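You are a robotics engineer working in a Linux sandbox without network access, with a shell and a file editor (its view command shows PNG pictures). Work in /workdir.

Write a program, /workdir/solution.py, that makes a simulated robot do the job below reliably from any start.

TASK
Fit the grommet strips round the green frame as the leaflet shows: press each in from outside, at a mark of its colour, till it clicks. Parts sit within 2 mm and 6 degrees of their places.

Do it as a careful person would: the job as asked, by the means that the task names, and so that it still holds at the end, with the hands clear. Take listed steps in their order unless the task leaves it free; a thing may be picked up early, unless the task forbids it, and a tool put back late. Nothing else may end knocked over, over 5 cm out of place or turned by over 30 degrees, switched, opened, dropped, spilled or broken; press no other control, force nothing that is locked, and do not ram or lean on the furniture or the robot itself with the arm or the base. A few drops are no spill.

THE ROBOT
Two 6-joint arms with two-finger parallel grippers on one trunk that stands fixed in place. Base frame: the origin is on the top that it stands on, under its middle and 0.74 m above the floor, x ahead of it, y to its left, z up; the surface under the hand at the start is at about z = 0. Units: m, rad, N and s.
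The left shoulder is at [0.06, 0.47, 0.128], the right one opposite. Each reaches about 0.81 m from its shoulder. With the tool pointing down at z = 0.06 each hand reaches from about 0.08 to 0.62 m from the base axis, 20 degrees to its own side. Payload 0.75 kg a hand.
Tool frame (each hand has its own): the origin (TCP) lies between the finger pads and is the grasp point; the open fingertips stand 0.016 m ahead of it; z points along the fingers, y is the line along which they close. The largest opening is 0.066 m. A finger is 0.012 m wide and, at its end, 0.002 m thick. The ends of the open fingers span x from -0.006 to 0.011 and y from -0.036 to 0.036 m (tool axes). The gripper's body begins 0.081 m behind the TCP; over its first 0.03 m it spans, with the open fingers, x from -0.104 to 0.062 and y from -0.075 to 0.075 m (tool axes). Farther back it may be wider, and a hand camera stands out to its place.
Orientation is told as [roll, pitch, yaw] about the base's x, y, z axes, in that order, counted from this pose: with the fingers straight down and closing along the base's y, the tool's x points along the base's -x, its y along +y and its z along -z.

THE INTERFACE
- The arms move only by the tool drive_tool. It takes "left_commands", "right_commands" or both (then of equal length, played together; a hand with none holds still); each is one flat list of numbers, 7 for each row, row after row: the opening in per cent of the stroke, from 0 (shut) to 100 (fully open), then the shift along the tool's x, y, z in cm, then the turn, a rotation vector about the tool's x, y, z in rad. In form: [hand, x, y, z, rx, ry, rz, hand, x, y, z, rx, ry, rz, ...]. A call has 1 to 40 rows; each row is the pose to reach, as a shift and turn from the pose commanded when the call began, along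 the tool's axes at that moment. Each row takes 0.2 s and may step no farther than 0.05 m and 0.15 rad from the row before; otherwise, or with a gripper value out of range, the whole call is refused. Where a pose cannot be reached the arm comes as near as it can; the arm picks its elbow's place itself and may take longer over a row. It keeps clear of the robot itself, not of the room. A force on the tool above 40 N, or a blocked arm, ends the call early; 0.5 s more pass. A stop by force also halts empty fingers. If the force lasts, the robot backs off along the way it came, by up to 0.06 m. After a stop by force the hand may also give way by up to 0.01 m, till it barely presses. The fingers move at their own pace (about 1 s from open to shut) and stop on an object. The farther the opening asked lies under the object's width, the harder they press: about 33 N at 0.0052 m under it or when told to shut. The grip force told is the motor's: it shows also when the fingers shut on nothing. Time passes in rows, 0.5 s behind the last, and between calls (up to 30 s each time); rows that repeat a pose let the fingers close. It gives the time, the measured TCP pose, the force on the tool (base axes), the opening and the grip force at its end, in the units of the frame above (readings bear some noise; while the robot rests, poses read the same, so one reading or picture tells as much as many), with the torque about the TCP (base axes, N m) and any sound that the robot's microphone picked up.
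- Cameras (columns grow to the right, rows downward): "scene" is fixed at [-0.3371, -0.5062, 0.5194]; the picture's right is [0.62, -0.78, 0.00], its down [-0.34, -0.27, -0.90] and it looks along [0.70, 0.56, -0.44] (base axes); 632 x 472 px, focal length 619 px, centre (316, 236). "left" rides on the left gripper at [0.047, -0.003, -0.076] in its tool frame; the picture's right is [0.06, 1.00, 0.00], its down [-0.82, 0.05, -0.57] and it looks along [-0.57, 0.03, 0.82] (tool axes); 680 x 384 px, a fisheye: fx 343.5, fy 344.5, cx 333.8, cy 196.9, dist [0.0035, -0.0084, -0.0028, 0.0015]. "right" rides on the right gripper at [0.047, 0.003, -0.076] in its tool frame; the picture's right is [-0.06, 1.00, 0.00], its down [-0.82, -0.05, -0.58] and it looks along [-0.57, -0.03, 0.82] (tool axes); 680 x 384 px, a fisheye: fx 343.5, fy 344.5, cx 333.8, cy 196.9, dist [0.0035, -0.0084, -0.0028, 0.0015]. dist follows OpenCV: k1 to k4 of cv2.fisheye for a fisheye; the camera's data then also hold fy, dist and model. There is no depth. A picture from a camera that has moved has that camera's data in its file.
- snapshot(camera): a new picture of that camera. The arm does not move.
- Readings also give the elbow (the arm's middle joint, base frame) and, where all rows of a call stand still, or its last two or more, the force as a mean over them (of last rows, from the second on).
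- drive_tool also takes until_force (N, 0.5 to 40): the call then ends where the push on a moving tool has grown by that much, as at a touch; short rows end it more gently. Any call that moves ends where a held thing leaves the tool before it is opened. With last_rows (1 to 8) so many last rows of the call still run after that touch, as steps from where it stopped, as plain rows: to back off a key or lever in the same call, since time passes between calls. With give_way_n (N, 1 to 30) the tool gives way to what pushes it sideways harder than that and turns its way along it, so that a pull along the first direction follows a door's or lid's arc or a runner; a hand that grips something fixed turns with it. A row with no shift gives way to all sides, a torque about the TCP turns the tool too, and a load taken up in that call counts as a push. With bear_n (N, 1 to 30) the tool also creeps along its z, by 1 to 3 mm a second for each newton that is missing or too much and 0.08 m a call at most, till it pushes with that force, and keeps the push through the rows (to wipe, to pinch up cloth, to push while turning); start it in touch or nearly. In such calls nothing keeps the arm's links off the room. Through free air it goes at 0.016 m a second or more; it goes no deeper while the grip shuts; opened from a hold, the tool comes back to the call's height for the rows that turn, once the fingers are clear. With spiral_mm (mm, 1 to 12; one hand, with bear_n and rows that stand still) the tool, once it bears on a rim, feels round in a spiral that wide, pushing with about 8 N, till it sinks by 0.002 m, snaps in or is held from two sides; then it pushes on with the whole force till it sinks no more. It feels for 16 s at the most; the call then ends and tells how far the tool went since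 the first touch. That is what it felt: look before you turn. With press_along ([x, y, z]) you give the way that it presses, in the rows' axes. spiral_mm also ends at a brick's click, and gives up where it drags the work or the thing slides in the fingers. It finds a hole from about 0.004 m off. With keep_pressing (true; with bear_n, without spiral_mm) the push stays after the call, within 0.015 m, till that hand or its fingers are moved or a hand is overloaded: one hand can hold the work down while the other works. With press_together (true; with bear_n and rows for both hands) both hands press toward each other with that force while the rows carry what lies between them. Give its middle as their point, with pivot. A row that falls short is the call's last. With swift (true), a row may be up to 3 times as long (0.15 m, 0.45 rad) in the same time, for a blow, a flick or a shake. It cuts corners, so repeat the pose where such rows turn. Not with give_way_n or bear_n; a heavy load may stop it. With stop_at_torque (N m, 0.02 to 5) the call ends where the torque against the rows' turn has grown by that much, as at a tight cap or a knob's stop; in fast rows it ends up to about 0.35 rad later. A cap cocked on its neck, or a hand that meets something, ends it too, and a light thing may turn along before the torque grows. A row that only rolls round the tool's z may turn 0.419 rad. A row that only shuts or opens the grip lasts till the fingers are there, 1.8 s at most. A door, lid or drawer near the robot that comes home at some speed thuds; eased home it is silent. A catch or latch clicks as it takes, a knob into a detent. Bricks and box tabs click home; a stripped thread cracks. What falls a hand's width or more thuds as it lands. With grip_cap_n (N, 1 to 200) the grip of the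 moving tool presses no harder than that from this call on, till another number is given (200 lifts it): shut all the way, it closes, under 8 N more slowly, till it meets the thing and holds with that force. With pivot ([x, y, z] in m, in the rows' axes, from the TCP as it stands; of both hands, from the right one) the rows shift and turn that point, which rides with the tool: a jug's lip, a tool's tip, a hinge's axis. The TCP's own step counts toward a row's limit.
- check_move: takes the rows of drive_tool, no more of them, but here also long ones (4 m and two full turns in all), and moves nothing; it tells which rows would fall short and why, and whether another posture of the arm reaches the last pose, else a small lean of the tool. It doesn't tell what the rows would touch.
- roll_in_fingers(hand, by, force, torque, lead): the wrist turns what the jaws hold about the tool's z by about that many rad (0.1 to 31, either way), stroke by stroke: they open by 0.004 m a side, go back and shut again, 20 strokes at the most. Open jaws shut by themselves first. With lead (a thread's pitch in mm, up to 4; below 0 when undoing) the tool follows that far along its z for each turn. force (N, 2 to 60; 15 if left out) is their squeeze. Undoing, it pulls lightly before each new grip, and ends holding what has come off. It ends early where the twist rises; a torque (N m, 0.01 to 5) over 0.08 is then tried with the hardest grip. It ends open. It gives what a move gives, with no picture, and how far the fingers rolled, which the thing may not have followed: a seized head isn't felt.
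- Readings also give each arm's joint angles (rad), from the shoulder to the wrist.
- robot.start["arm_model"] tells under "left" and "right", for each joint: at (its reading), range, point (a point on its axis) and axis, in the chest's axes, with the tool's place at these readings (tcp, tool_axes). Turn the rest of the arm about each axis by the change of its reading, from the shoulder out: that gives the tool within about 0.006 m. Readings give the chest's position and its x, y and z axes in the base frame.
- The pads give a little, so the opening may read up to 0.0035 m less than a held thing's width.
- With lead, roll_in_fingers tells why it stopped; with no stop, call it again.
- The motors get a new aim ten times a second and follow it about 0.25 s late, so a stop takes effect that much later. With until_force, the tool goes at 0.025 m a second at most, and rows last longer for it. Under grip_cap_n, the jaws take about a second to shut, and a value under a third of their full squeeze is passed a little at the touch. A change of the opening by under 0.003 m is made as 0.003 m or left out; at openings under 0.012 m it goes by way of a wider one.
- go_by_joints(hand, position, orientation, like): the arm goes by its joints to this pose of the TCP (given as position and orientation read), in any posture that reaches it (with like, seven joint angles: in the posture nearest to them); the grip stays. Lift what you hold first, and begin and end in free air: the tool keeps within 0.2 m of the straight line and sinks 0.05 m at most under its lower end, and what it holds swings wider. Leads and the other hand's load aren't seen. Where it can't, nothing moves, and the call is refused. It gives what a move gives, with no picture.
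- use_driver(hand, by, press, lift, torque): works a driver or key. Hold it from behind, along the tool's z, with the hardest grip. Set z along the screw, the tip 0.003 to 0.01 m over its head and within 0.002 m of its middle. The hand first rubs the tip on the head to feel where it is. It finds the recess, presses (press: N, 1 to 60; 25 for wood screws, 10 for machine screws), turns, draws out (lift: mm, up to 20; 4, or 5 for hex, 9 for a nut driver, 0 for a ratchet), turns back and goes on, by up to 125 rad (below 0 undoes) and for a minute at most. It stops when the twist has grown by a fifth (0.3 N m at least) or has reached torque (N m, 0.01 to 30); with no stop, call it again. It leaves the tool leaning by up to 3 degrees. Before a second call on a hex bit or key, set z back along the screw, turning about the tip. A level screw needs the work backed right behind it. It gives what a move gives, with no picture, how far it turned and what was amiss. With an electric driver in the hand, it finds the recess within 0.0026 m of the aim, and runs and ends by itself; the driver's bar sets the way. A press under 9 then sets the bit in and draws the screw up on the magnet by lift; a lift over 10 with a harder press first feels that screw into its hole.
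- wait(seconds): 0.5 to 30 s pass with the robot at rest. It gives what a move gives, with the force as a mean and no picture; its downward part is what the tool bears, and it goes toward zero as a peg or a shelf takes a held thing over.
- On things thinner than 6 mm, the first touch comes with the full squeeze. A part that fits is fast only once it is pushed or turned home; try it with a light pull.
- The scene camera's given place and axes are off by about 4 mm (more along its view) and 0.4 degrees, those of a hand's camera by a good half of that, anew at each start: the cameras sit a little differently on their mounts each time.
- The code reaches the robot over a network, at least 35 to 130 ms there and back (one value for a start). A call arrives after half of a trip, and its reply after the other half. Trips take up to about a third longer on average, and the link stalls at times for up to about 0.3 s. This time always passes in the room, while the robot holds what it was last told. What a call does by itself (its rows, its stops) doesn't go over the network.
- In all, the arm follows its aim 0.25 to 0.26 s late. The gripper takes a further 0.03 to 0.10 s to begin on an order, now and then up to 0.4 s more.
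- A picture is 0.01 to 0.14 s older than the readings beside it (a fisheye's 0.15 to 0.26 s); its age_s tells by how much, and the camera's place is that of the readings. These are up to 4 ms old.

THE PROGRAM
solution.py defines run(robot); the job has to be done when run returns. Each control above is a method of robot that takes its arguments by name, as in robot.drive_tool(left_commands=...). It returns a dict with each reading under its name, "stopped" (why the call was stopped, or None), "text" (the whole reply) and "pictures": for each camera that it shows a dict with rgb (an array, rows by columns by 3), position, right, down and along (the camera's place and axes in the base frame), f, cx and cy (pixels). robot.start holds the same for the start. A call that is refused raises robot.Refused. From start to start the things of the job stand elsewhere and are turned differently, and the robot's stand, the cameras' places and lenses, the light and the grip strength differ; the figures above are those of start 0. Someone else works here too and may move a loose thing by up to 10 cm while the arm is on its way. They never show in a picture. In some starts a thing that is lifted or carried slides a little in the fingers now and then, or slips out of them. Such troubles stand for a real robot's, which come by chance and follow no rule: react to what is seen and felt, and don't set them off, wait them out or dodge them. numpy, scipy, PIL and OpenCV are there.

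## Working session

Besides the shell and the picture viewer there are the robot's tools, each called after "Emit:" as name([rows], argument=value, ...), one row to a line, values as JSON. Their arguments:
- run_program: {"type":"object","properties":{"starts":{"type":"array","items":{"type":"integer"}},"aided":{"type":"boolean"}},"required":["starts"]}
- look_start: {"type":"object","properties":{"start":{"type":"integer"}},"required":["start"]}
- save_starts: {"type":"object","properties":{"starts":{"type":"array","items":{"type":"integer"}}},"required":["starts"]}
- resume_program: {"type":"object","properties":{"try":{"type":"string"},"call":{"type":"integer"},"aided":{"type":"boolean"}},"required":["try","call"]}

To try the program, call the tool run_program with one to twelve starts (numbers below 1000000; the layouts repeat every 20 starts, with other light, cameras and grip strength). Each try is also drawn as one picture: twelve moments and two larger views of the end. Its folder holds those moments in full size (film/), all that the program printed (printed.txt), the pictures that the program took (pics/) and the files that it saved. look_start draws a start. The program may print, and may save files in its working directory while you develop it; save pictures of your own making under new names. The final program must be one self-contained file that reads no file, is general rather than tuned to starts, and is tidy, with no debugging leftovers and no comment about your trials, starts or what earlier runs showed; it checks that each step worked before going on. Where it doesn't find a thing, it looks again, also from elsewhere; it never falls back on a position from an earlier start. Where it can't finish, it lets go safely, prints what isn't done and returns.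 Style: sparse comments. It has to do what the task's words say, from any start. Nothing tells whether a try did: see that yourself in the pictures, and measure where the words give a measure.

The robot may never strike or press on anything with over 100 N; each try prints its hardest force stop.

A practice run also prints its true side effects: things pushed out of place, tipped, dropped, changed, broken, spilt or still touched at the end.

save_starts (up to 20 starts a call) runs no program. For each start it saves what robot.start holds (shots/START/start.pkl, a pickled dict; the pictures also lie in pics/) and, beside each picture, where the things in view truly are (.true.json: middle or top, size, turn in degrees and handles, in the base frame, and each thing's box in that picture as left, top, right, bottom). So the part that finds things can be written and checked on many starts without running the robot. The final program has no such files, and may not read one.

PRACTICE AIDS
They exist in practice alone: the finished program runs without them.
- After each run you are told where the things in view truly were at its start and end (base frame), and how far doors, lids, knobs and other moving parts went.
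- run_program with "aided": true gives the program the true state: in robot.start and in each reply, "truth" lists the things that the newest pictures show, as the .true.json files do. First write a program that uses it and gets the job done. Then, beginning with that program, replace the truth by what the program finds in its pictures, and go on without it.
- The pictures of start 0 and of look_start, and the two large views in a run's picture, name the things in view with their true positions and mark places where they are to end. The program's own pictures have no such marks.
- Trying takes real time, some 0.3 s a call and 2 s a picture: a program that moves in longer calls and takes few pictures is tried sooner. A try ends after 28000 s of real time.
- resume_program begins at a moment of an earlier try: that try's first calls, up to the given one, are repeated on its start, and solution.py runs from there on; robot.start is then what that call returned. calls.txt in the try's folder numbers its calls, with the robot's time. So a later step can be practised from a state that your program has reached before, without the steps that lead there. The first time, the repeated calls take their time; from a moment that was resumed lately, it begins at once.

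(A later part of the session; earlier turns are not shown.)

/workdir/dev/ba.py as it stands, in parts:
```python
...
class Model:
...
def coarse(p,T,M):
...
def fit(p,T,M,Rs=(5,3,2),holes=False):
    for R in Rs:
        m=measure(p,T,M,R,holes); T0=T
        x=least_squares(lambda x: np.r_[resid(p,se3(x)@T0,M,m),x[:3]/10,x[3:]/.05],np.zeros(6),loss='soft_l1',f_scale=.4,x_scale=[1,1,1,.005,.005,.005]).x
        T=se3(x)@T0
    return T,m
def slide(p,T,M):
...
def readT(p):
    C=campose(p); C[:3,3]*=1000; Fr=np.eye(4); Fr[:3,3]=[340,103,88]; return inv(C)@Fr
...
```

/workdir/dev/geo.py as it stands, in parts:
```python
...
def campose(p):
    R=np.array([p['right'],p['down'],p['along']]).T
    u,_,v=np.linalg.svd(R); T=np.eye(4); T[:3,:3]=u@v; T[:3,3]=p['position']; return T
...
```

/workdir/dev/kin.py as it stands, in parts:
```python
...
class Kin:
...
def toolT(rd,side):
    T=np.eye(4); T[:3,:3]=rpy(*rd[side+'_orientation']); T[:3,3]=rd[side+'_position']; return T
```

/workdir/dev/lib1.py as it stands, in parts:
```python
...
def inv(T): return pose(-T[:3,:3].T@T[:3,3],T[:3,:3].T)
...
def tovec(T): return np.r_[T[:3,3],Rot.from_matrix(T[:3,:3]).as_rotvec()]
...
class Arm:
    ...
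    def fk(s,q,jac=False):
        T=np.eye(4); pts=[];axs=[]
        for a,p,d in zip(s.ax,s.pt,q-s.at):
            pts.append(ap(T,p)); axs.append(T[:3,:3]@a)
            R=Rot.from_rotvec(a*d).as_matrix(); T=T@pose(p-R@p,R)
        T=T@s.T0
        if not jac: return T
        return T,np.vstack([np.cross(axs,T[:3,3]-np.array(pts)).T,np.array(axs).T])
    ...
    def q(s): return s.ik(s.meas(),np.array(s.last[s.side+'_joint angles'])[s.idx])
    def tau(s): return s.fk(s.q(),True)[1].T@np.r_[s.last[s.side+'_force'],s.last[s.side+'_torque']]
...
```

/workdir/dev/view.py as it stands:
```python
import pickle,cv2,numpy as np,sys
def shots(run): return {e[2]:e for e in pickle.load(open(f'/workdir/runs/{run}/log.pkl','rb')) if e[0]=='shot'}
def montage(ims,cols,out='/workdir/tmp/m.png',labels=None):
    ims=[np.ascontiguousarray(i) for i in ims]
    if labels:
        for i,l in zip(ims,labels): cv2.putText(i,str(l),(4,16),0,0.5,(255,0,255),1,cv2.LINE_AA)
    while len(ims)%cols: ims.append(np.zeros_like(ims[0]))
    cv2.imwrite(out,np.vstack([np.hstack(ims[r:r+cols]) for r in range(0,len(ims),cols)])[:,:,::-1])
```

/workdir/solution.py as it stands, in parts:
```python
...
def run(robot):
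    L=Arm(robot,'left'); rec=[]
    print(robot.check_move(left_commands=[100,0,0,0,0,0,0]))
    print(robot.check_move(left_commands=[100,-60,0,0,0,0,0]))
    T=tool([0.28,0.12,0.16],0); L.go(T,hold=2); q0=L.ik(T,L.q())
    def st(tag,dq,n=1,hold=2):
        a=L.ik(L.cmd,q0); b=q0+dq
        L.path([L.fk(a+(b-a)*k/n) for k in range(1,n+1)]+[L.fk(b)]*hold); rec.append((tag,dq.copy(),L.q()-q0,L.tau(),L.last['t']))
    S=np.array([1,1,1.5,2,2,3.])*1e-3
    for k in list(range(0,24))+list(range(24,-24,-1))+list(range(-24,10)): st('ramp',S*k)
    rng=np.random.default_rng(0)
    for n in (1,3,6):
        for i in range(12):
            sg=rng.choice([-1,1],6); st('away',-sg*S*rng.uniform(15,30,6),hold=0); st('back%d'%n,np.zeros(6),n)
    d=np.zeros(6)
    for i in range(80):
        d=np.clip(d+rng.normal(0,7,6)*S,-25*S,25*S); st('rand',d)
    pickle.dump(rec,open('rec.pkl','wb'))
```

Emit:
run_program(starts=[0,5])

```text
start 0: the program crashed; ended at 147 s after 128 calls; force stops 0; side effects: none; picture: runs/007_start0/film.png
truly, at the start (base frame, m): frame jig middle [0.34, 0.309, 0.049], turned -90.0 degrees; short grommet strip middle [0.278, -0.312, 0.013], turned -87.0 degrees; short grommet strip middle [0.275, -0.25, 0.013], turned -87.0 degrees; medium grommet strip middle [0.336, -0.309, 0.013], turned -87.0 degrees; medium grommet strip middle [0.333, -0.247, 0.013], turned -87.0 degrees; long grommet strip middle [0.393, -0.295, 0.013], turned -87.0 degrees; long grommet strip middle [0.388, -0.213, 0.013], turned -87.0 degrees; long grommet strip middle [0.384, -0.131, 0.013], turned -87.0 degrees; long grommet strip middle [0.438, -0.292, 0.013], turned -87.0 degrees; long grommet strip middle [0.433, -0.21, 0.013], turned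 -87.0 degrees; long grommet strip middle [0.428, -0.129, 0.013], turned -87.0 degrees; medium grommet strip middle [0.329, -0.185, 0.013], turned -87.0 degrees; medium grommet strip middle [0.326, -0.123, 0.013], turned -87.0 degrees; short grommet strip middle [0.271, -0.188, 0.013], turned -87.0 degrees; short grommet strip middle [0.268, -0.127, 0.013], turned -87.0 degrees; grommet strip board middle [0.34, -0.216, 0.006], turned -87.0 degrees
truly, at the end (base frame, m): frame jig middle [0.34, 0.309, 0.049], turned -90.0 degrees; short grommet strip middle [0.278, -0.312, 0.013], turned -87.0 degrees; short grommet strip middle [0.275, -0.25, 0.013], turned -87.0 degrees; medium grommet strip middle [0.336, -0.309, 0.013], turned -87.0 degrees; medium grommet strip middle [0.333, -0.247, 0.013], turned -87.0 degrees; long grommet strip middle [0.393, -0.295, 0.013], turned -87.0 degrees; long grommet strip middle [0.388, -0.213, 0.013], turned -87.0 degrees; long grommet strip middle [0.384, -0.131, 0.013], turned -87.0 degrees; long grommet strip middle [0.438, -0.292, 0.013], turned -87.0 degrees; long grommet strip middle [0.433, -0.21, 0.013], turned -87.0 degrees; long grommet strip middle [0.428, -0.129, 0.013], turned -87.0 degrees; medium grommet strip middle [0.329, -0.185, 0.013], turned -87.0 degrees; medium grommet strip middle [0.326, -0.123, 0.013], turned -87.0 degrees; short grommet strip middle [0.271, -0.188, 0.013], turned -87.0 degrees; short grommet strip middle [0.268, -0.127, 0.013], turned -87.0 degrees; grommet strip board middle [0.34, -0.216, 0.006], turned -87.0 degrees
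{'stopped': None, 'text': 'every row is in reach', 'every row is in reach': '', 'pictures': {}}
{'stopped': None, 'text': 'left hand would fall short: row 1 (row 1: the arm is stretched; short by 0.574 m and 0.0 rad; no clear posture reaches the last pose from here)', 'left hand would fall short': 'row 1 (row 1: the arm is stretched; short by 0.574 m and 0.0 rad; no clear posture reaches the last pose from here)', 'pictures': {}}
Traceback (most recent call last):
  File "solution.py", line 66, in run
    sg=rng.choice([-1,1],6); st('away',-sg*S*rng.uniform(15,30,6),hold=0); st('back%d'%n,np.zeros(6),n)
                             ~~^^^^^^^^^^^^^^^^^^^^^^^^^^^^^^^^^^^^^^^^^^
  File "solution.py", line 60, in st
    L.path([L.fk(a+(b-a)*k/n) for k in range(1,n+1)]+[L.fk(b)]*hold); rec.append((tag,dq.copy(),L.q()-q0,L.tau(),L.last['t']))
    ~~~~~~^^^^^^^^^^^^^^^^^^^^^^^^^^^^^^^^^^^^^^^^^^^^^^^^^^^^^^^^^^
  File "solution.py", line 42, in path
    s.last=s.r.drive_tool(**{s.side+'_commands':[float(v) for v in rows]},**kw); s.g=g; s.cmd=Ts[-1]
           ~~~~~~~~~~~~~~^^^^^^^^^^^^^^^^^^^^^^^^^^^^^^^^^^^^^^^^^^^^^^^^^^^^^^
Refused: row 1 steps farther than a row can; nothing moved

start 5: the program crashed; ended at 145 s after 128 calls; force stops 0; side effects: none; picture: runs/007_start5/film.png
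truly, at the start (base frame, m): frame jig middle [0.34, 0.259, 0.049], turned -90.0 degrees; short grommet strip middle [0.258, -0.363, 0.013], turned -90.0 degrees; short grommet strip middle [0.258, -0.301, 0.013], turned -90.0 degrees; medium grommet strip middle [0.316, -0.363, 0.013], turned -90.0 degrees; medium grommet strip middle [0.316, -0.301, 0.013], turned -90.0 degrees; long grommet strip middle [0.373, -0.352, 0.013], turned -90.0 degrees; long grommet strip middle [0.373, -0.27, 0.013], turned -90.0 degrees; long grommet strip middle [0.373, -0.188, 0.013], turned -90.0 degrees; long grommet strip middle [0.418, -0.352, 0.013], turned -90.0 degrees; long grommet strip middle [0.418, -0.27, 0.013], turned -90.0 degrees; long grommet strip middle [0.418, -0.188, 0.013], turned -90.0 degrees; medium grommet strip middle [0.316, -0.239, 0.013], turned -90.0 degrees; medium grommet strip middle [0.316, -0.177, 0.013], turned -90.0 degrees; short grommet strip middle [0.258, -0.239, 0.013], turned -90.0 degrees; short grommet strip middle [0.258, -0.177, 0.013], turned -90.0 degrees; grommet strip board middle [0.325, -0.27, 0.006], turned -90.0 degrees
truly, at the end (base frame, m): frame jig middle [0.34, 0.259, 0.049], turned -90.0 degrees; short grommet strip middle [0.258, -0.363, 0.013], turned -90.0 degrees; short grommet strip middle [0.258, -0.301, 0.013], turned -90.0 degrees; medium grommet strip middle [0.316, -0.363, 0.013], turned -90.0 degrees; medium grommet strip middle [0.316, -0.301, 0.013], turned -90.0 degrees; long grommet strip middle [0.373, -0.352, 0.013], turned -90.0 degrees; long grommet strip middle [0.373, -0.27, 0.013], turned -90.0 degrees; long grommet strip middle [0.373, -0.188, 0.013], turned -90.0 degrees; long grommet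 strip middle [0.418, -0.352, 0.013], turned -90.0 degrees; long grommet strip middle [0.418, -0.27, 0.013], turned -90.0 degrees; long grommet strip middle [0.418, -0.188, 0.013], turned -90.0 degrees; medium grommet strip middle [0.316, -0.239, 0.013], turned -90.0 degrees; medium grommet strip middle [0.316, -0.177, 0.013], turned -90.0 degrees; short grommet strip middle [0.258, -0.239, 0.013], turned -90.0 degrees; short grommet strip middle [0.258, -0.177, 0.013], turned -90.0 degrees; grommet strip board middle [0.325, -0.27, 0.006], turned -90.0 degrees
{'stopped': None, 'text': 'every row is in reach', 'every row is in reach': '', 'pictures': {}}
{'stopped': None, 'text': 'left hand would fall short: row 1 (row 1: joint 5 at its end (1 is at the shoulder); short by 0.572 m and 0.0 rad; no clear posture reaches the last pose from here)', 'left hand would fall short': 'row 1 (row 1: joint 5 at its end (1 is at the shoulder); short by 0.572 m and 0.0 rad; no clear posture reaches the last pose from here)', 'pictures': {}}
Traceback (most recent call last):
  File "solution.py", line 66, in run
    sg=rng.choice([-1,1],6); st('away',-sg*S*rng.uniform(15,30,6),hold=0); st('back%d'%n,np.zeros(6),n)
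                             ~~^^^^^^^^^^^^^^^^^^^^^^^^^^^^^^^^^^^^^^^^^^
  File "solution.py", line 60, in st
    L.path([L.fk(a+(b-a)*k/n) for k in range(1,n+1)]+[L.fk(b)]*hold); rec.append((tag,dq.copy(),L.q()-q0,L.tau(),L.last['t']))
    ~~~~~~^^^^^^^^^^^^^^^^^^^^^^^^^^^^^^^^^^^^^^^^^^^^^^^^^^^^^^^^^^
  File "solution.py", line 42, in path
    s.last=s.r.drive_tool(**{s.side+'_commands':[float(v) for v in rows]},**kw); s.g=g; s.cmd=Ts[-1]
           ~~~~~~~~~~~~~~^^^^^^^^^^^^^^^^^^^^^^^^^^^^^^^^^^^^^^^^^^^^^^^^^^^^^^
Refused: row 1 steps farther than a row can; nothing moved
```

```bash
cd /workdir; sed -i "s/for n in (1,3,6)/for n in (2,4,8)/; s/rng.uniform(15,30,6),hold=0/rng.uniform(15,30,6),2,hold=0/; s/st('rand',d)/st('rand',d,2)/" solution.py
```

```text
(no output)
```

Emit:
run_program(starts=[0,5])

```text
start 0: the program ran to its end; ended at 347 s after 261 calls; force stops 0; side effects: none; picture: runs/008_start0/film.png
truly, at the start (base frame, m): frame jig middle [0.34, 0.309, 0.049], turned -90.0 degrees; short grommet strip middle [0.278, -0.312, 0.013], turned -87.0 degrees; short grommet strip middle [0.275, -0.25, 0.013], turned -87.0 degrees; medium grommet strip middle [0.336, -0.309, 0.013], turned -87.0 degrees; medium grommet strip middle [0.333, -0.247, 0.013], turned -87.0 degrees; long grommet strip middle [0.393, -0.295, 0.013], turned -87.0 degrees; long grommet strip middle [0.388, -0.213, 0.013], turned -87.0 degrees; long grommet strip middle [0.384, -0.131, 0.013], turned -87.0 degrees; long grommet strip middle [0.438, -0.292, 0.013], turned -87.0 degrees; long grommet strip middle [0.433, -0.21, 0.013], turned -87.0 degrees; long grommet strip middle [0.428, -0.129, 0.013], turned -87.0 degrees; medium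 grommet strip middle [0.329, -0.185, 0.013], turned -87.0 degrees; medium grommet strip middle [0.326, -0.123, 0.013], turned -87.0 degrees; short grommet strip middle [0.271, -0.188, 0.013], turned -87.0 degrees; short grommet strip middle [0.268, -0.127, 0.013], turned -87.0 degrees; grommet strip board middle [0.34, -0.216, 0.006], turned -87.0 degrees
truly, at the end (base frame, m): frame jig middle [0.34, 0.309, 0.049], turned -90.0 degrees; short grommet strip middle [0.278, -0.312, 0.013], turned -87.0 degrees; short grommet strip middle [0.275, -0.25, 0.013], turned -87.0 degrees; medium grommet strip middle [0.336, -0.309, 0.013], turned -87.0 degrees; medium grommet strip middle [0.333, -0.247, 0.013], turned -87.0 degrees; long grommet strip middle [0.393, -0.295, 0.013], turned -87.0 degrees; long grommet strip middle [0.388, -0.213, 0.013], turned -87.0 degrees; long grommet strip middle [0.384, -0.131, 0.013], turned -87.0 degrees; long grommet strip middle [0.438, -0.292, 0.013], turned -87.0 degrees; long grommet strip middle [0.433, -0.21, 0.013], turned -87.0 degrees; long grommet strip middle [0.428, -0.129, 0.013], turned -87.0 degrees; medium grommet strip middle [0.329, -0.185, 0.013], turned -87.0 degrees; medium grommet strip middle [0.326, -0.123, 0.013], turned -87.0 degrees; short grommet strip middle [0.271, -0.188, 0.013], turned -87.0 degrees; short grommet strip middle [0.268, -0.127, 0.013], turned -87.0 degrees; grommet strip board middle [0.34, -0.216, 0.006], turned -87.0 degrees
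{'stopped': None, 'text': 'every row is in reach', 'every row is in reach': '', 'pictures': {}}
{'stopped': None, 'text': 'left hand would fall short: row 1 (row 1: the arm is stretched; short by 0.574 m and 0.0 rad; no clear posture reaches the last pose from here)', 'left hand would fall short': 'row 1 (row 1: the arm is stretched; short by 0.574 m and 0.0 rad; no clear posture reaches the last pose from here)', 'pictures': {}}

start 5: the program ran to its end; ended at 342 s after 261 calls; force stops 0; side effects: none; picture: runs/008_start5/film.png
truly, at the start (base frame, m): frame jig middle [0.34, 0.259, 0.049], turned -90.0 degrees; short grommet strip middle [0.258, -0.363, 0.013], turned -90.0 degrees; short grommet strip middle [0.258, -0.301, 0.013], turned -90.0 degrees; medium grommet strip middle [0.316, -0.363, 0.013], turned -90.0 degrees; medium grommet strip middle [0.316, -0.301, 0.013], turned -90.0 degrees; long grommet strip middle [0.373, -0.352, 0.013], turned -90.0 degrees; long grommet strip middle [0.373, -0.27, 0.013], turned -90.0 degrees; long grommet strip middle [0.373, -0.188, 0.013], turned -90.0 degrees; long grommet strip middle [0.418, -0.352, 0.013], turned -90.0 degrees; long grommet strip middle [0.418, -0.27, 0.013], turned -90.0 degrees; long grommet strip middle [0.418, -0.188, 0.013], turned -90.0 degrees; medium grommet strip middle [0.316, -0.239, 0.013], turned -90.0 degrees; medium grommet strip middle [0.316, -0.177, 0.013], turned -90.0 degrees; short grommet strip middle [0.258, -0.239, 0.013], turned -90.0 degrees; short grommet strip middle [0.258, -0.177, 0.013], turned -90.0 degrees; grommet strip board middle [0.325, -0.27, 0.006], turned -90.0 degrees
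truly, at the end (base frame, m): frame jig middle [0.34, 0.259, 0.049], turned -90.0 degrees; short grommet strip middle [0.258, -0.363, 0.013], turned -90.0 degrees; short grommet strip middle [0.258, -0.301, 0.013], turned -90.0 degrees; medium grommet strip middle [0.316, -0.363, 0.013], turned -90.0 degrees; medium grommet strip middle [0.316, -0.301, 0.013], turned -90.0 degrees; long grommet strip middle [0.373, -0.352, 0.013], turned -90.0 degrees; long grommet strip middle [0.373, -0.27, 0.013], turned -90.0 degrees; long grommet strip middle [0.373, -0.188, 0.013], turned -90.0 degrees; long grommet strip middle [0.418, -0.352, 0.013], turned -90.0 degrees; long grommet strip middle [0.418, -0.27, 0.013], turned -90.0 degrees; long grommet strip middle [0.418, -0.188, 0.013], turned -90.0 degrees; medium grommet strip middle [0.316, -0.239, 0.013], turned -90.0 degrees; medium grommet strip middle [0.316, -0.177, 0.013], turned -90.0 degrees; short grommet strip middle [0.258, -0.239, 0.013], turned -90.0 degrees; short grommet strip middle [0.258, -0.177, 0.013], turned -90.0 degrees; grommet strip board middle [0.325, -0.27, 0.006], turned -90.0 degrees
{'stopped': None, 'text': 'every row is in reach', 'every row is in reach': '', 'pictures': {}}
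{'stopped': None, 'text': 'left hand would fall short: row 1 (row 1: joint 5 at its end (1 is at the shoulder); short by 0.572 m and 0.0 rad; no clear posture reaches the last pose from here)', 'left hand would fall short': 'row 1 (row 1: joint 5 at its end (1 is at the shoulder); short by 0.572 m and 0.0 rad; no clear posture reaches the last pose from here)', 'pictures': {}}
```

```bash
cd /workdir/dev; cat >> view.py <<'EOF'
def plot(series,w=420,h=280,title=''):
    im=np.full((h,w,3),255,np.uint8); X=np.concatenate([s[0] for s in series]); Y=np.concatenate([s[1] for s in series])
    x0,x1,y0,y1=X.min(),X.max()+1e-9,Y.min(),Y.max()+1e-9
    f=lambda x,y:(int((40+(x-x0)/(x1-x0)*(w-50))*16),int((h-20-(y-y0)/(y1-y0)*(h-40))*16))
    if y0<0<y1: cv2.line(im,f(x0,0),f(x1,0),(200,200,200),1,cv2.LINE_AA,4)
    if x0<0<x1: cv2.line(im,f(0,y0),f(0,y1),(200,200,200),1,cv2.LINE_AA,4)
    for s,c in zip(series,[(0,0,220),(220,0,0),(0,150,0),(200,120,0),(150,0,150),(0,0,0)]):
        pts=[f(x,y) for x,y in zip(s[0],s[1])]
        for p in pts: cv2.circle(im,p,28,c,-1,cv2.LINE_AA,4)
        if len(s)>2:
            for a,b in zip(pts,pts[1:]): cv2.line(im,a,b,c,1,cv2.LINE_AA,4)
    for t,p in (('%.3g'%y1,(0,22)),('%.3g'%y0,(0,h-20)),('%.3g'%x0,(35,h-4)),('%.3g'%x1,(w-45,h-4)),(title,(w//2-40,12))): cv2.putText(im,t,p,0,.4,(0,0,0),1,cv2.LINE_AA)
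    return im
EOF
cat > t6.py <<'EOF'
from view import *
np.set_printoptions(precision=2,suppress=True,linewidth=200)
ims=[]
for run in ('008_start0','008_start5'):
    rec=pickle.load(open(f'../runs/{run}/rec.pkl','rb'))
    tag=np.array([r[0] for r in rec]); c=np.array([r[1] for r in rec])*1e3; q=np.array([r[2] for r in rec])*1e3; tau=np.array([r[3] for r in rec])
    dq=np.vstack([np.zeros(6),np.diff(c,axis=0)]); 
    for j in range(6):
        m=tag=='ramp'; m2=tag=='rand'; m3=np.char.startswith(tag,'back')
        need=c[:,j]-np.r_[0,q[:-1,j]]
        if run=='008_start0' : ims.append(plot([(c[m,j],(c-q)[m,j],1)],title='ramp e vs cmd %d'%j))
        ims.append(plot([(need[m2],(c-q)[m2,j])]+[(need[tag==t],(c-q)[tag==t,j]) for t in ('back2','back4','back8')],title='e after vs e before %d'%j))
        k=np.polyfit((c-q)[m|m2|m3,j],tau[m|m2|m3,j],1); print(j,k*[1e3,1],np.std(tau[m|m2|m3,j]-np.polyval(k,(c-q)[m|m2|m3,j]))/k[0])
montage(ims,4)
EOF
python3 t6.py
```

```text
0 [-38.89  -0.05] -5.642155222158225
1 [-80.08   0.47] -7.99364559333664
2 [-192.79   -1.49] -4.787648348696135
3 [-24.76   0.02] -6.539451407188874
4 [-40.16   0.03] -19.004190029848623
5 [-11.37  -0.01] -4.617638462713169
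0 [-42.4  -0. ] -5.445305119388479
1 [-83.24   0.33] -9.150113477621122
2 [-167.89   -1.05] -6.193811545849895
3 [-29.77  -0.06] -5.451335939020053
4 [-26.99  -0.13] -31.16415119818477
5 [-10.51   0.01] -5.1006213355200964
```

View /workdir/tmp/m.png

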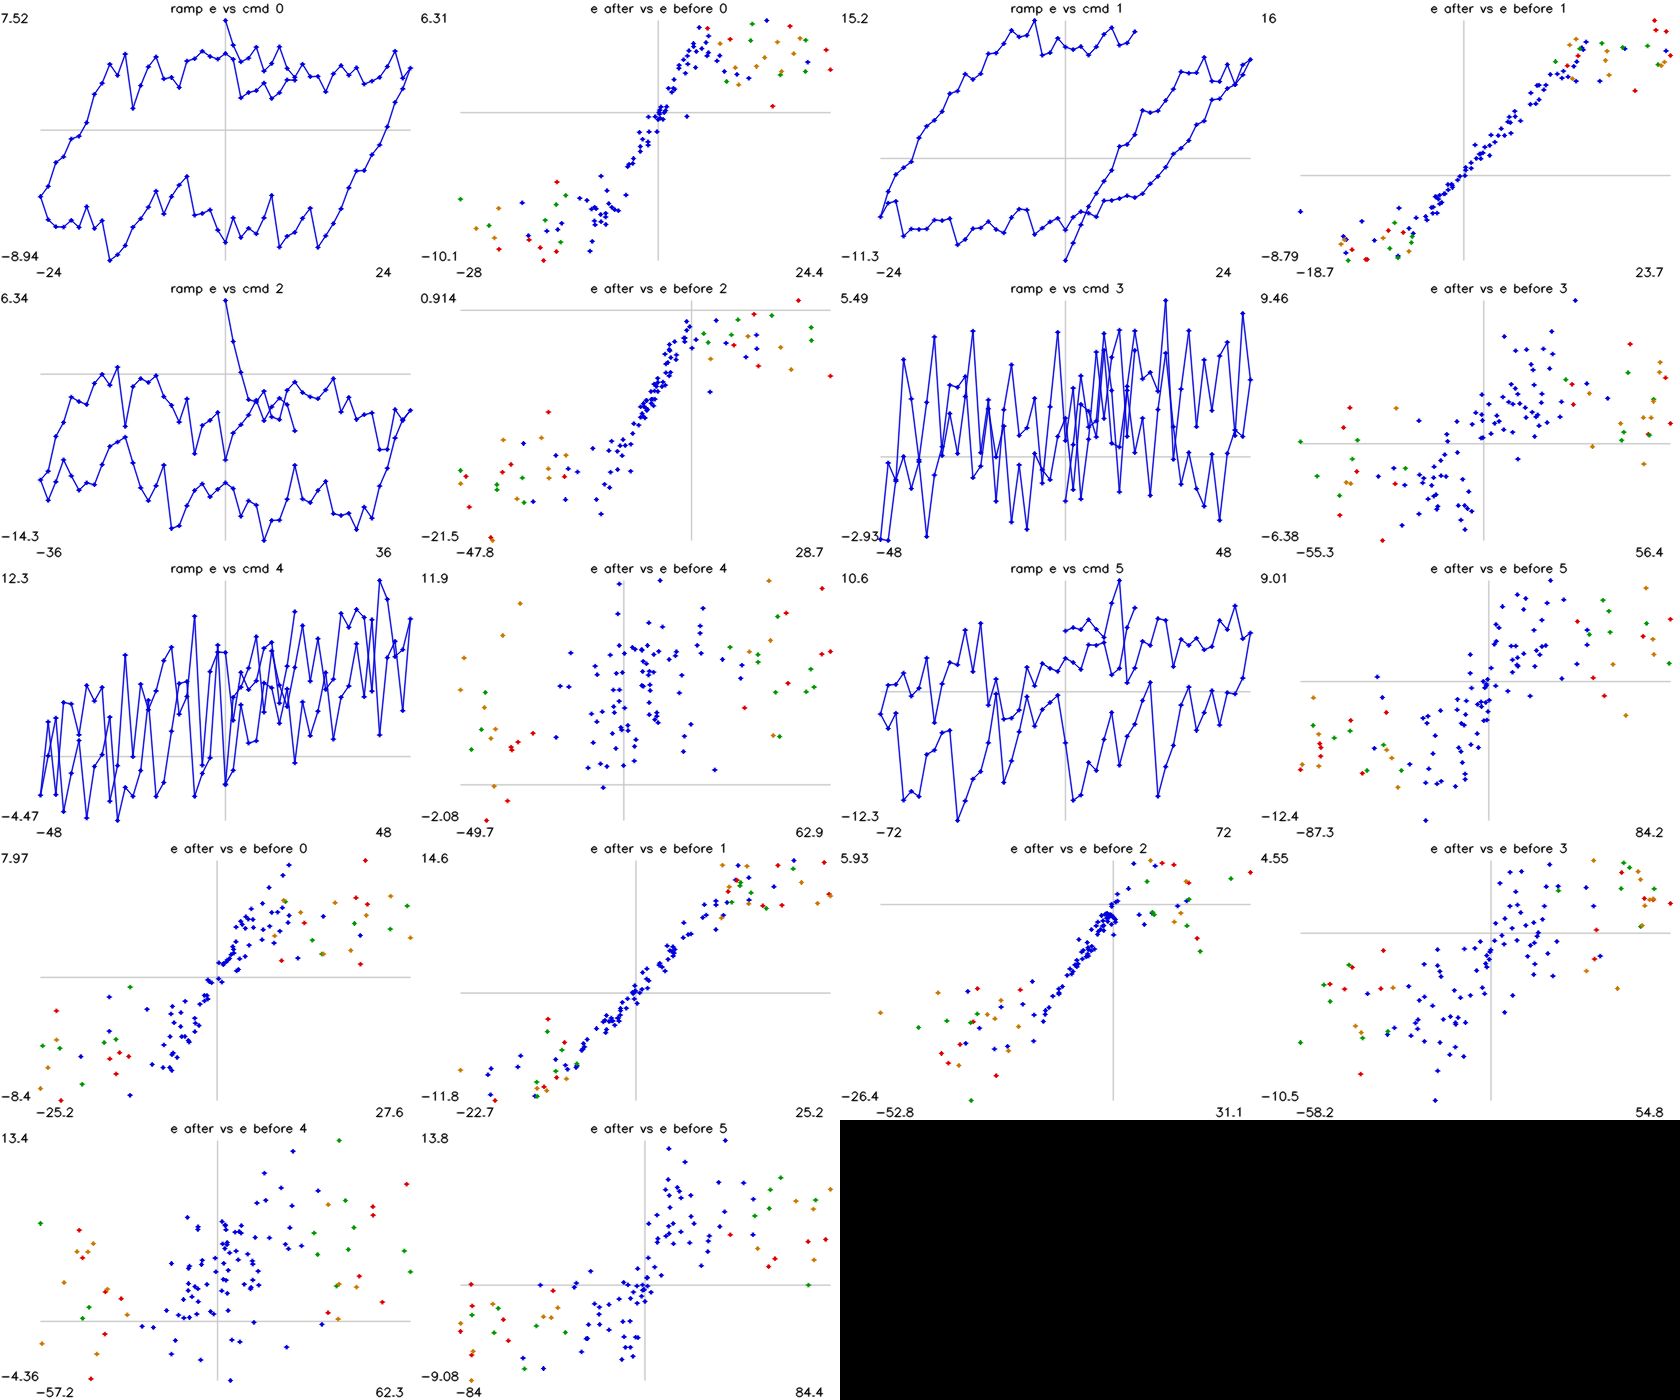

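```bash
cd /workdir/dev; cat > t7.py <<'EOF'
from view import *
np.set_printoptions(precision=1,suppress=True,linewidth=200)
rec=pickle.load(open(f'../runs/008_start0/rec.pkl','rb'))
for r in rec[:30]: print(r[4],r[1]*1e3,r[2]*1e3,np.round(r[3]*100))
ims=[]
t=np.array([r[4] for r in rec]); c=np.array([r[1] for r in rec])*1e3; q=np.array([r[2] for r in rec])*1e3; tau=np.array([r[3] for r in rec])
for j in range(6): ims.append(plot([(t[:100],tau[:100,j],1)],w=800,h=200,title='tau %d'%j)); ims.append(plot([(t[:100],(c-q)[:100,j],1)],w=800,h=200,title='e %d'%j))
montage(ims,2)
EOF
python3 t7.py
```

```text
3.1 [0. 0. 0. 0. 0. 0.] [-7.5 11.3 -6.3  1.6  2.  -5.8] [ -21.  -22. -268.  -20. -181.   -7.]
4.3 [1.  1.  1.5 2.  2.  3. ] [-4.8 10.3 -1.3  1.6 -2.1 -3.1] [ -13.   -6. -276.  -17. -193.   -8.]
5.5 [2. 2. 3. 4. 4. 6.] [-2.7  9.3  2.8  1.2 -0.8  0.1] [ -46.  -20. -207.  -19. -148.   -7.]
6.7 [3.  3.  4.5 6.  6.  9. ] [-1.9  8.3  6.7  4.9 -0.2  2.1] [ -23.  -19. -281.  -24. -185.   -7.]
7.9 [ 4.  4.  6.  8.  8. 12.] [-1.7  7.9  8.4  6.7 -0.4  6. ] [ -22.   14. -188.  -13. -148.   -7.]
9.1 [ 5.   5.   7.5 10.  10.  15. ] [0.9 7.5 9.  5.7 6.9 9.8] [ -31.   40. -114.  -15. -113.   -8.]
10.3 [ 6.  6.  9. 12. 12. 18.] [ 1.4  7.3 12.7  9.7  4.6  9.6] [ -57.  -23. -233.  -38. -146.   -8.]
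11.5 [ 7.   7.  10.5 14.  14.  21. ] [ 1.3  5.7 14.4 15.2  9.  10.4] [  -6.  -25. -107.  -13.  -58.  -11.]
12.7 [ 8.  8. 12. 16. 16. 24.] [ 3.8  6.5 13.4 13.5 12.5 23.1] [ 14. -28. -84.   7. -53.  -6.]
13.9 [ 9.   9.  13.5 18.  18.  27. ] [ 5.4  6.4 14.2 13.6 11.8 24.7] [ -56.   -9. -123.  -24.  -87.   -6.]
15.1 [10. 10. 15. 20. 20. 30.] [ 5.5  4.7 16.6 17.3 10.9 25.2] [ -23.  -85. -189.  -19.  -91.   -8.]
16.3 [11.  11.  16.5 22.  22.  33. ] [ 7.3  5.9 18.5 19.  16.7 28.6] [-26.  -3. -18. -12. -18.  -5.]
17.5 [12. 12. 18. 24. 24. 36.] [ 8.3  6.8 20.1 21.7 15.8 29. ] [  20.  -59. -190.    5.  -99.   -4.]
18.7 [13.  13.  19.5 26.  26.  39. ] [10.4  6.6 20.9 20.5 21.3 32.2] [ -21.  -71. -123.  -10.  -58.  -11.]
19.9 [14. 14. 21. 28. 28. 42.] [10.1  6.3 21.4 28.1 22.6 39.6] [   1.  -91. -104.  -14.  -34.  -12.]
21.1 [15.  15.  22.5 30.  30.  45. ] [10.6  5.4 25.8 27.6 20.  40. ] [  19.  -78. -127.    0.  -46.  -11.]
22.3 [16. 16. 24. 32. 32. 48.] [12.2  6.6 26.  27.6 23.  43.6] [ -30. -114.  -99.  -13.  -19.   -9.]
23.5 [17.  17.  25.5 34.  34.  51. ] [12.7  7.5 29.4 32.9 23.7 45.9] [-17. -86. -53.  -8.   1.  -6.]
24.7 [18. 18. 27. 36. 36. 54.] [14.8  6.8 30.5 32.6 26.3 50. ] [-36. -78. -47. -17.  10.  -8.]
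25.9 [19.  19.  28.5 38.  38.  57. ] [15.6 10.5 31.8 36.4 33.4 52.7] [-22. -73. -46. -17.  12.  -2.]
27.1 [20. 20. 30. 40. 40. 60.] [16.4 11.5 36.5 36.5 27.7 53.2] [ -10.  -77. -159.  -15.  -66.  -10.]
28.3 [21.  21.  31.5 42.  42.  63. ] [16.6 10.6 38.  38.  31.  57.1] [-47. -85. -64. -26.  -5.  -6.]
29.5 [22. 22. 33. 44. 44. 66.] [16.6 13.8 36.  43.3 37.  57.8] [-37. -41.  30. -14.  36.  -7.]
30.7 [23.  23.  34.5 46.  46.  69. ] [19.4 12.7 38.5 41.  38.5 64. ] [-13. -97. -53.  -3.   8.  -7.]
31.9 [24. 24. 36. 48. 48. 72.] [19.7 13.1 39.1 45.3 38.4 66.4] [ -11. -115.  -78.   -3.   -3.   -8.]
33.1 [23.  23.  34.5 46.  46.  69. ] [20.2 13.8 38.4 45.3 42.8 67.7] [  8. -53.  13.  10.  33.  -6.]
34.3 [22. 22. 33. 44. 44. 66.] [20.1 13.9 38.5 43.1 36.  66.2] [ -7. -37. -78.   7. -30.   6.]
35.5 [21.  21.  31.5 42.  42.  63. ] [20.8 13.3 39.6 41.9 35.1 63.1] [13.  4. 19. 17.  2. 11.]
36.7 [20. 20. 30. 40. 40. 60.] [21.  13.4 39.6 42.2 38.5 63.2] [-27.  74. 226.  -6. 116.   8.]
37.9 [19.  19.  28.5 38.  38.  57. ] [20.7 12.5 40.9 37.9 28.4 56.9] [-24.  38.  76.  -5.  28.   9.]
```

View /workdir/tmp/m.png

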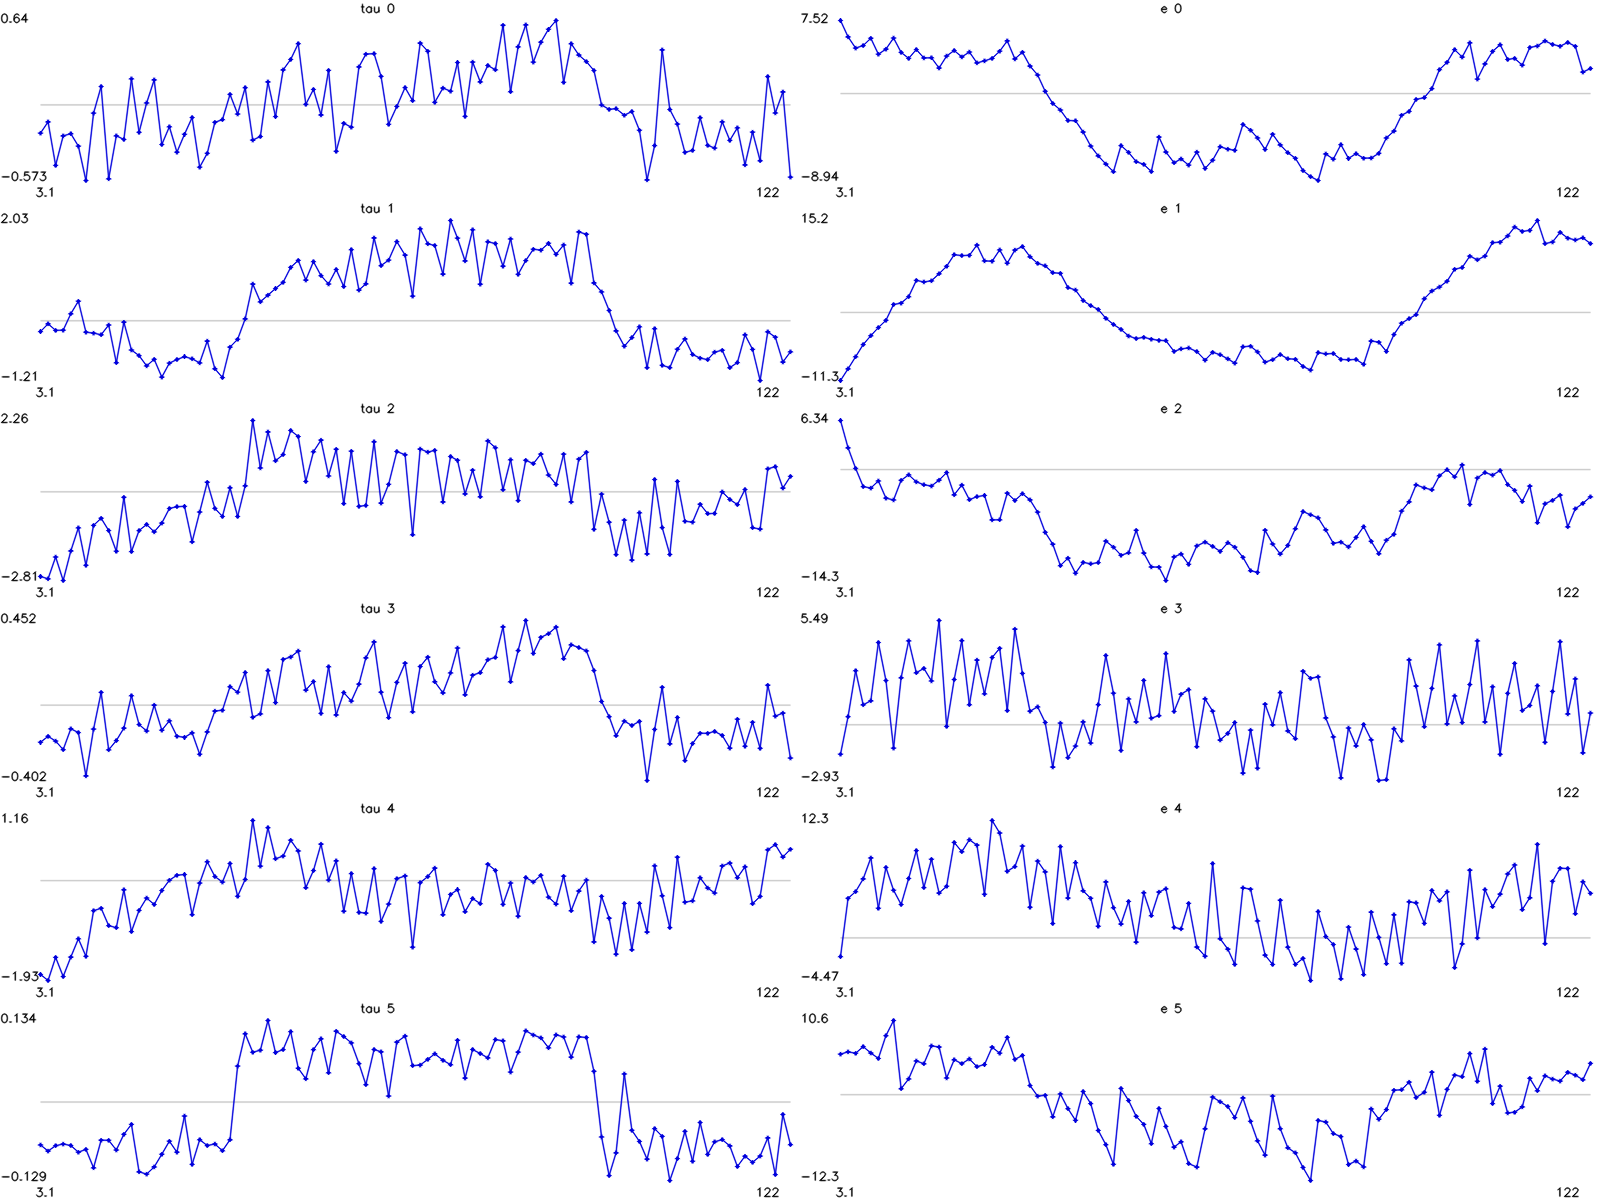

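```bash
cd /workdir/dev; cat > t8.py <<'EOF'
from ba import *; from kin import *
D,P,keys,ms=pickle.load(open('../tmp/D2.pkl','rb')); M=Model(P)
st=pickle.load(open('../shots/0/start.pkl','rb')); K=Kin(st,'left')
np.set_printoptions(precision=1,suppress=True,linewidth=200)
LOG=pickle.load(open('../runs/006_start0/log.pkl','rb'))
T=None; cmd=np.zeros(6); first_=None
for e in LOG[3:]:
    if e[0]=='move': cmd+=np.r_[e[2]*1000,e[3]*1000]; continue
    p=e[3]; C=campose(p); C[:3,3]*=1000; Tt=toolT(e[4],'left'); Tt[:3,3]*=1000
    if T is None: T=coarse(p,readT(p),M); T,m=fit(p,T,M,(5,3)); T=slide(p,T,M); T,m=fit(p,T,M);  X=inv(Tt)@C
    else: T=inv(C)@Cl@T
    T,m=fit(p,T,M,(3,2),holes=True); Cl=C
    true=inv(T)@inv(X); q=np.array(e[4]['left_joint angles'])[K.idx]; Tq=K.fk(q); Tq[:3,3]*=1000
    if first_ is None: first_=(true,Tt,C@inv(X),Tq,q)
    f=lambda A:np.r_[tovec(A)[:3],1000*(tovec(A)[3:])]
    print(cmd[:3],'true',f(inv(first_[0])@true),'read',f(inv(first_[1])@Tt),'cam',f(inv(first_[2])@C@inv(X))[3:],'dq',(q-first_[4])*1000)
EOF
python3 t8.py 2>/dev/null| sed -n '1,12p;38,56p'
```

```text
[0. 0. 0.] true [0. 0. 0. 0. 0. 0.] read [0. 0. 0. 0. 0. 0.] cam [ 0.  0. -0.] dq [0. 0. 0. 0. 0. 0.]
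[1. 0. 0.] true [-0.1 -0.1  0.1 -1.  -0.5 -0.1] read [-0.  -0.1 -0.   0.   0.   0. ] cam [ 0.1 -0.  -0.2] dq [0. 0. 0. 0. 0. 0.]
[2. 0. 0.] true [-0.1 -0.   0.2 -0.6 -0.5  0.2] read [-0.1 -0.1  0.1  0.   0.   0. ] cam [ 0.1  0.  -0.2] dq [0. 0. 0. 0. 0. 0.]
[3. 0. 0.] true [-0.2 -0.2  0.1 -0.1 -0.3 -0.7] read [-0.2 -0.2  0.1  0.   0.   0. ] cam [ 0.6 -0.2 -0.3] dq [ 0.  0.  0.  0. -2.  0.]
[4. 0. 0.] true [-0.2 -0.2  0.1  1.1 -0.3 -0.3] read [-0.3 -0.3  0.2  1.   0.  -2. ] cam [ 1.5 -0.6 -0.4] dq [ 0.  0.  0.  0. -4.  0.]
[3. 0. 0.] true [-0.2 -0.4  0.2  2.1 -0.3 -0.8] read [-0.2 -0.3  0.3  1.   0.  -2. ] cam [ 1.3 -0.4 -0.5] dq [ 0.  0.  0.  0. -4.  0.]
[2. 0. 0.] true [-0.1 -0.1  0.5 -0.1 -1.1 -0.1] read [-0.1 -0.2  0.3  0.   0.  -2. ] cam [ 0.4  0.  -0.5] dq [ 0.  0.  0.  0. -2.  0.]
[1. 0. 0.] true [-0.1 -0.1  0.4 -1.  -0.1 -0.8] read [-0.1 -0.1  0.3  0.   1.  -2. ] cam [-0.4  0.5 -0.6] dq [0. 0. 0. 0. 0. 0.]
[0. 0. 0.] true [-0.2 -0.   0.4 -0.7 -0.5 -0.2] read [-0.1 -0.1  0.3  0.   1.  -2. ] cam [-0.3  0.5 -0.7] dq [0. 0. 0. 0. 0. 0.]
[-1.  0.  0.] true [-0.4  0.3  0.7 -2.3  1.1  0.3] read [-0.6  0.4  0.6 -2.   1.   0. ] cam [-2.1  1.7  0.3] dq [-2.  2.  0.  0.  0. -1.]
[-2.  0.  0.] true [-1.2  0.4  1.3 -4.2  1.5 -0.2] read [-1.4  0.3  1.3 -4.   3.   0. ] cam [-3.5  2.6 -0.1] dq [-3.  5. -2.  0.  2. -3.]
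[-1.5  0.   0. ] true [-1.6  0.4  1.3 -3.5  1.6 -0.5] read [-1.5  0.2  1.2 -4.   3.   0. ] cam [-3.3  2.6 -0.2] dq [-3.  5. -4.  0.  2. -3.]
[1. 1. 0.] true [-2.   0.2  1.3 -4.1  2.2 -2.6] read [-1.9  0.2  1.4 -2.   3.  -4. ] cam [-2.1  2.3 -2.2] dq [-5.  5. -4.  0.  0. -3.]
[1. 1. 0.] true [-2.   0.1  1.4 -4.3  1.7 -3.1] read [-1.9  0.2  1.5 -2.   3.  -4. ] cam [-2.2  2.4 -2.2] dq [-5.  5. -4.  0.  0. -3.]
[1. 1. 1.] true [-2.4 -0.3  1.6 -0.5 -0.5 -1.9] read [-2.  -0.1  1.3 -1.   1.  -4. ] cam [ 0.7  1.  -2. ] dq [-5.  5. -4.  0. -4. -3.]
[1. 1. 2.] true [-2.3 -0.2  2.5  0.4 -0.4 -3.1] read [-2.3 -0.3  2.3  1.   1.  -4. ] cam [ 1.1  1.2 -2. ] dq [-5.  5.  0.  0. -7. -3.]
[1. 1. 3.] true [-2.4 -0.3  2.5  1.  -0.8 -3.2] read [-2.4 -0.5  2.4  3.  -1.  -4. ] cam [ 2.6  0.4 -2. ] dq [-5.  5.  0.  0. -9. -3.]
[1. 1. 4.] true [-2.4 -0.2  3.5  2.5 -1.5 -2.5] read [-2.1 -0.5  3.5  3.  -1.  -4. ] cam [ 3.5 -0.2 -2.2] dq [ -5.   5.   3.   0. -14.  -3.]
[1. 1. 3.] true [-2.3 -0.1  3.6  2.  -1.4 -3.1] read [-2.  -0.3  3.7  3.  -1.  -4. ] cam [ 3.   0.1 -2.1] dq [ -5.   5.   3.   0. -14.  -3.]
[1. 1. 2.] true [-2.   0.3  3.6  0.  -0.1 -3. ] read [-1.6  0.4  3.8 -1.   1.  -4. ] cam [-0.2  1.7 -1.9] dq [ -5.   5.   3.   0. -11.  -3.]
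[1. 1. 1.] true [-1.6  0.8  3.6 -2.5  1.5 -2.9] read [-1.3  0.9  3.8 -2.   3.  -4. ] cam [-2.6  3.1 -1.9] dq [-5.  5.  3.  0. -7. -3.]
[1. 1. 0.] true [-1.2  1.4  3.6 -5.8  4.  -3.1] read [-1.   1.6  3.5 -5.   5.  -3.9] cam [-5.6  4.8 -1.8] dq [-5.  5.  3.  0. -4. -3.]
[ 1.  1. -1.] true [-1.   1.8  3.6 -6.8  4.8 -2.5] read [-0.8  1.9  3.4 -7.   7.1 -3.9] cam [-7.8  5.8 -1.9] dq [-5.  5.  3.  0. -2. -3.]
[ 1.  1. -2.] true [ -0.6   2.4   3.4 -10.3   7.   -2.9] read [ -0.4   2.7   3.4 -11.    8.1  -3.9] cam [-10.6   7.6  -2.1] dq [-5.  5.  3.  0.  3. -3.]
[ 1.   1.  -1.5] true [ -0.6   2.4   3.2 -10.1   7.2  -2.9] read [ -0.5   2.6   3.2 -11.    8.1  -3.9] cam [-10.3   7.5  -2.1] dq [-5.  5.  3.  0.  3. -3.]
[ 1.  1. -1.] true [-0.6  2.3  3.1 -9.1  7.  -2.3] read [ -0.5   2.5   3.1 -11.    7.1  -3.9] cam [-9.9  7.3 -2.1] dq [-5.  5.  3.  0.  3. -3.]
[ 1.   1.  -0.5] true [-0.8  2.   3.  -8.8  6.  -2.4] read [-0.7  2.2  3.  -9.   7.1 -3.9] cam [-8.6  6.7 -2. ] dq [-5.  5.  2.  0.  2. -3.]
[1. 1. 0.] true [-0.9  1.9  2.9 -8.5  5.9 -2.9] read [-0.8  2.   3.  -9.   7.1 -3.9] cam [-8.2  6.5 -2. ] dq [-5.  5.  2.  0.  2. -3.]
[1.  1.  0.5] true [-1.3  1.3  2.8 -4.   4.1 -2.6] read [-1.3  1.3  2.8 -5.   5.  -3.9] cam [-5.   4.7 -2.5] dq [-5.  5.  2.  0. -2. -3.]
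[1. 1. 1.] true [-1.3  1.2  2.8 -4.2  3.4 -2.5] read [-1.6  0.8  2.8 -2.   3.  -4. ] cam [-2.3  3.  -1.7] dq [-5.  5.  2.  0. -5. -3.]
[ 1.  1. -3.] true [ -0.6   2.3   2.9 -10.6   6.7  -2.3] read [ -0.4   2.6   2.6 -11.    8.1  -3.9] cam [-11.3   8.   -2.2] dq [-5.  5.  2.  0.  5. -3.]
```

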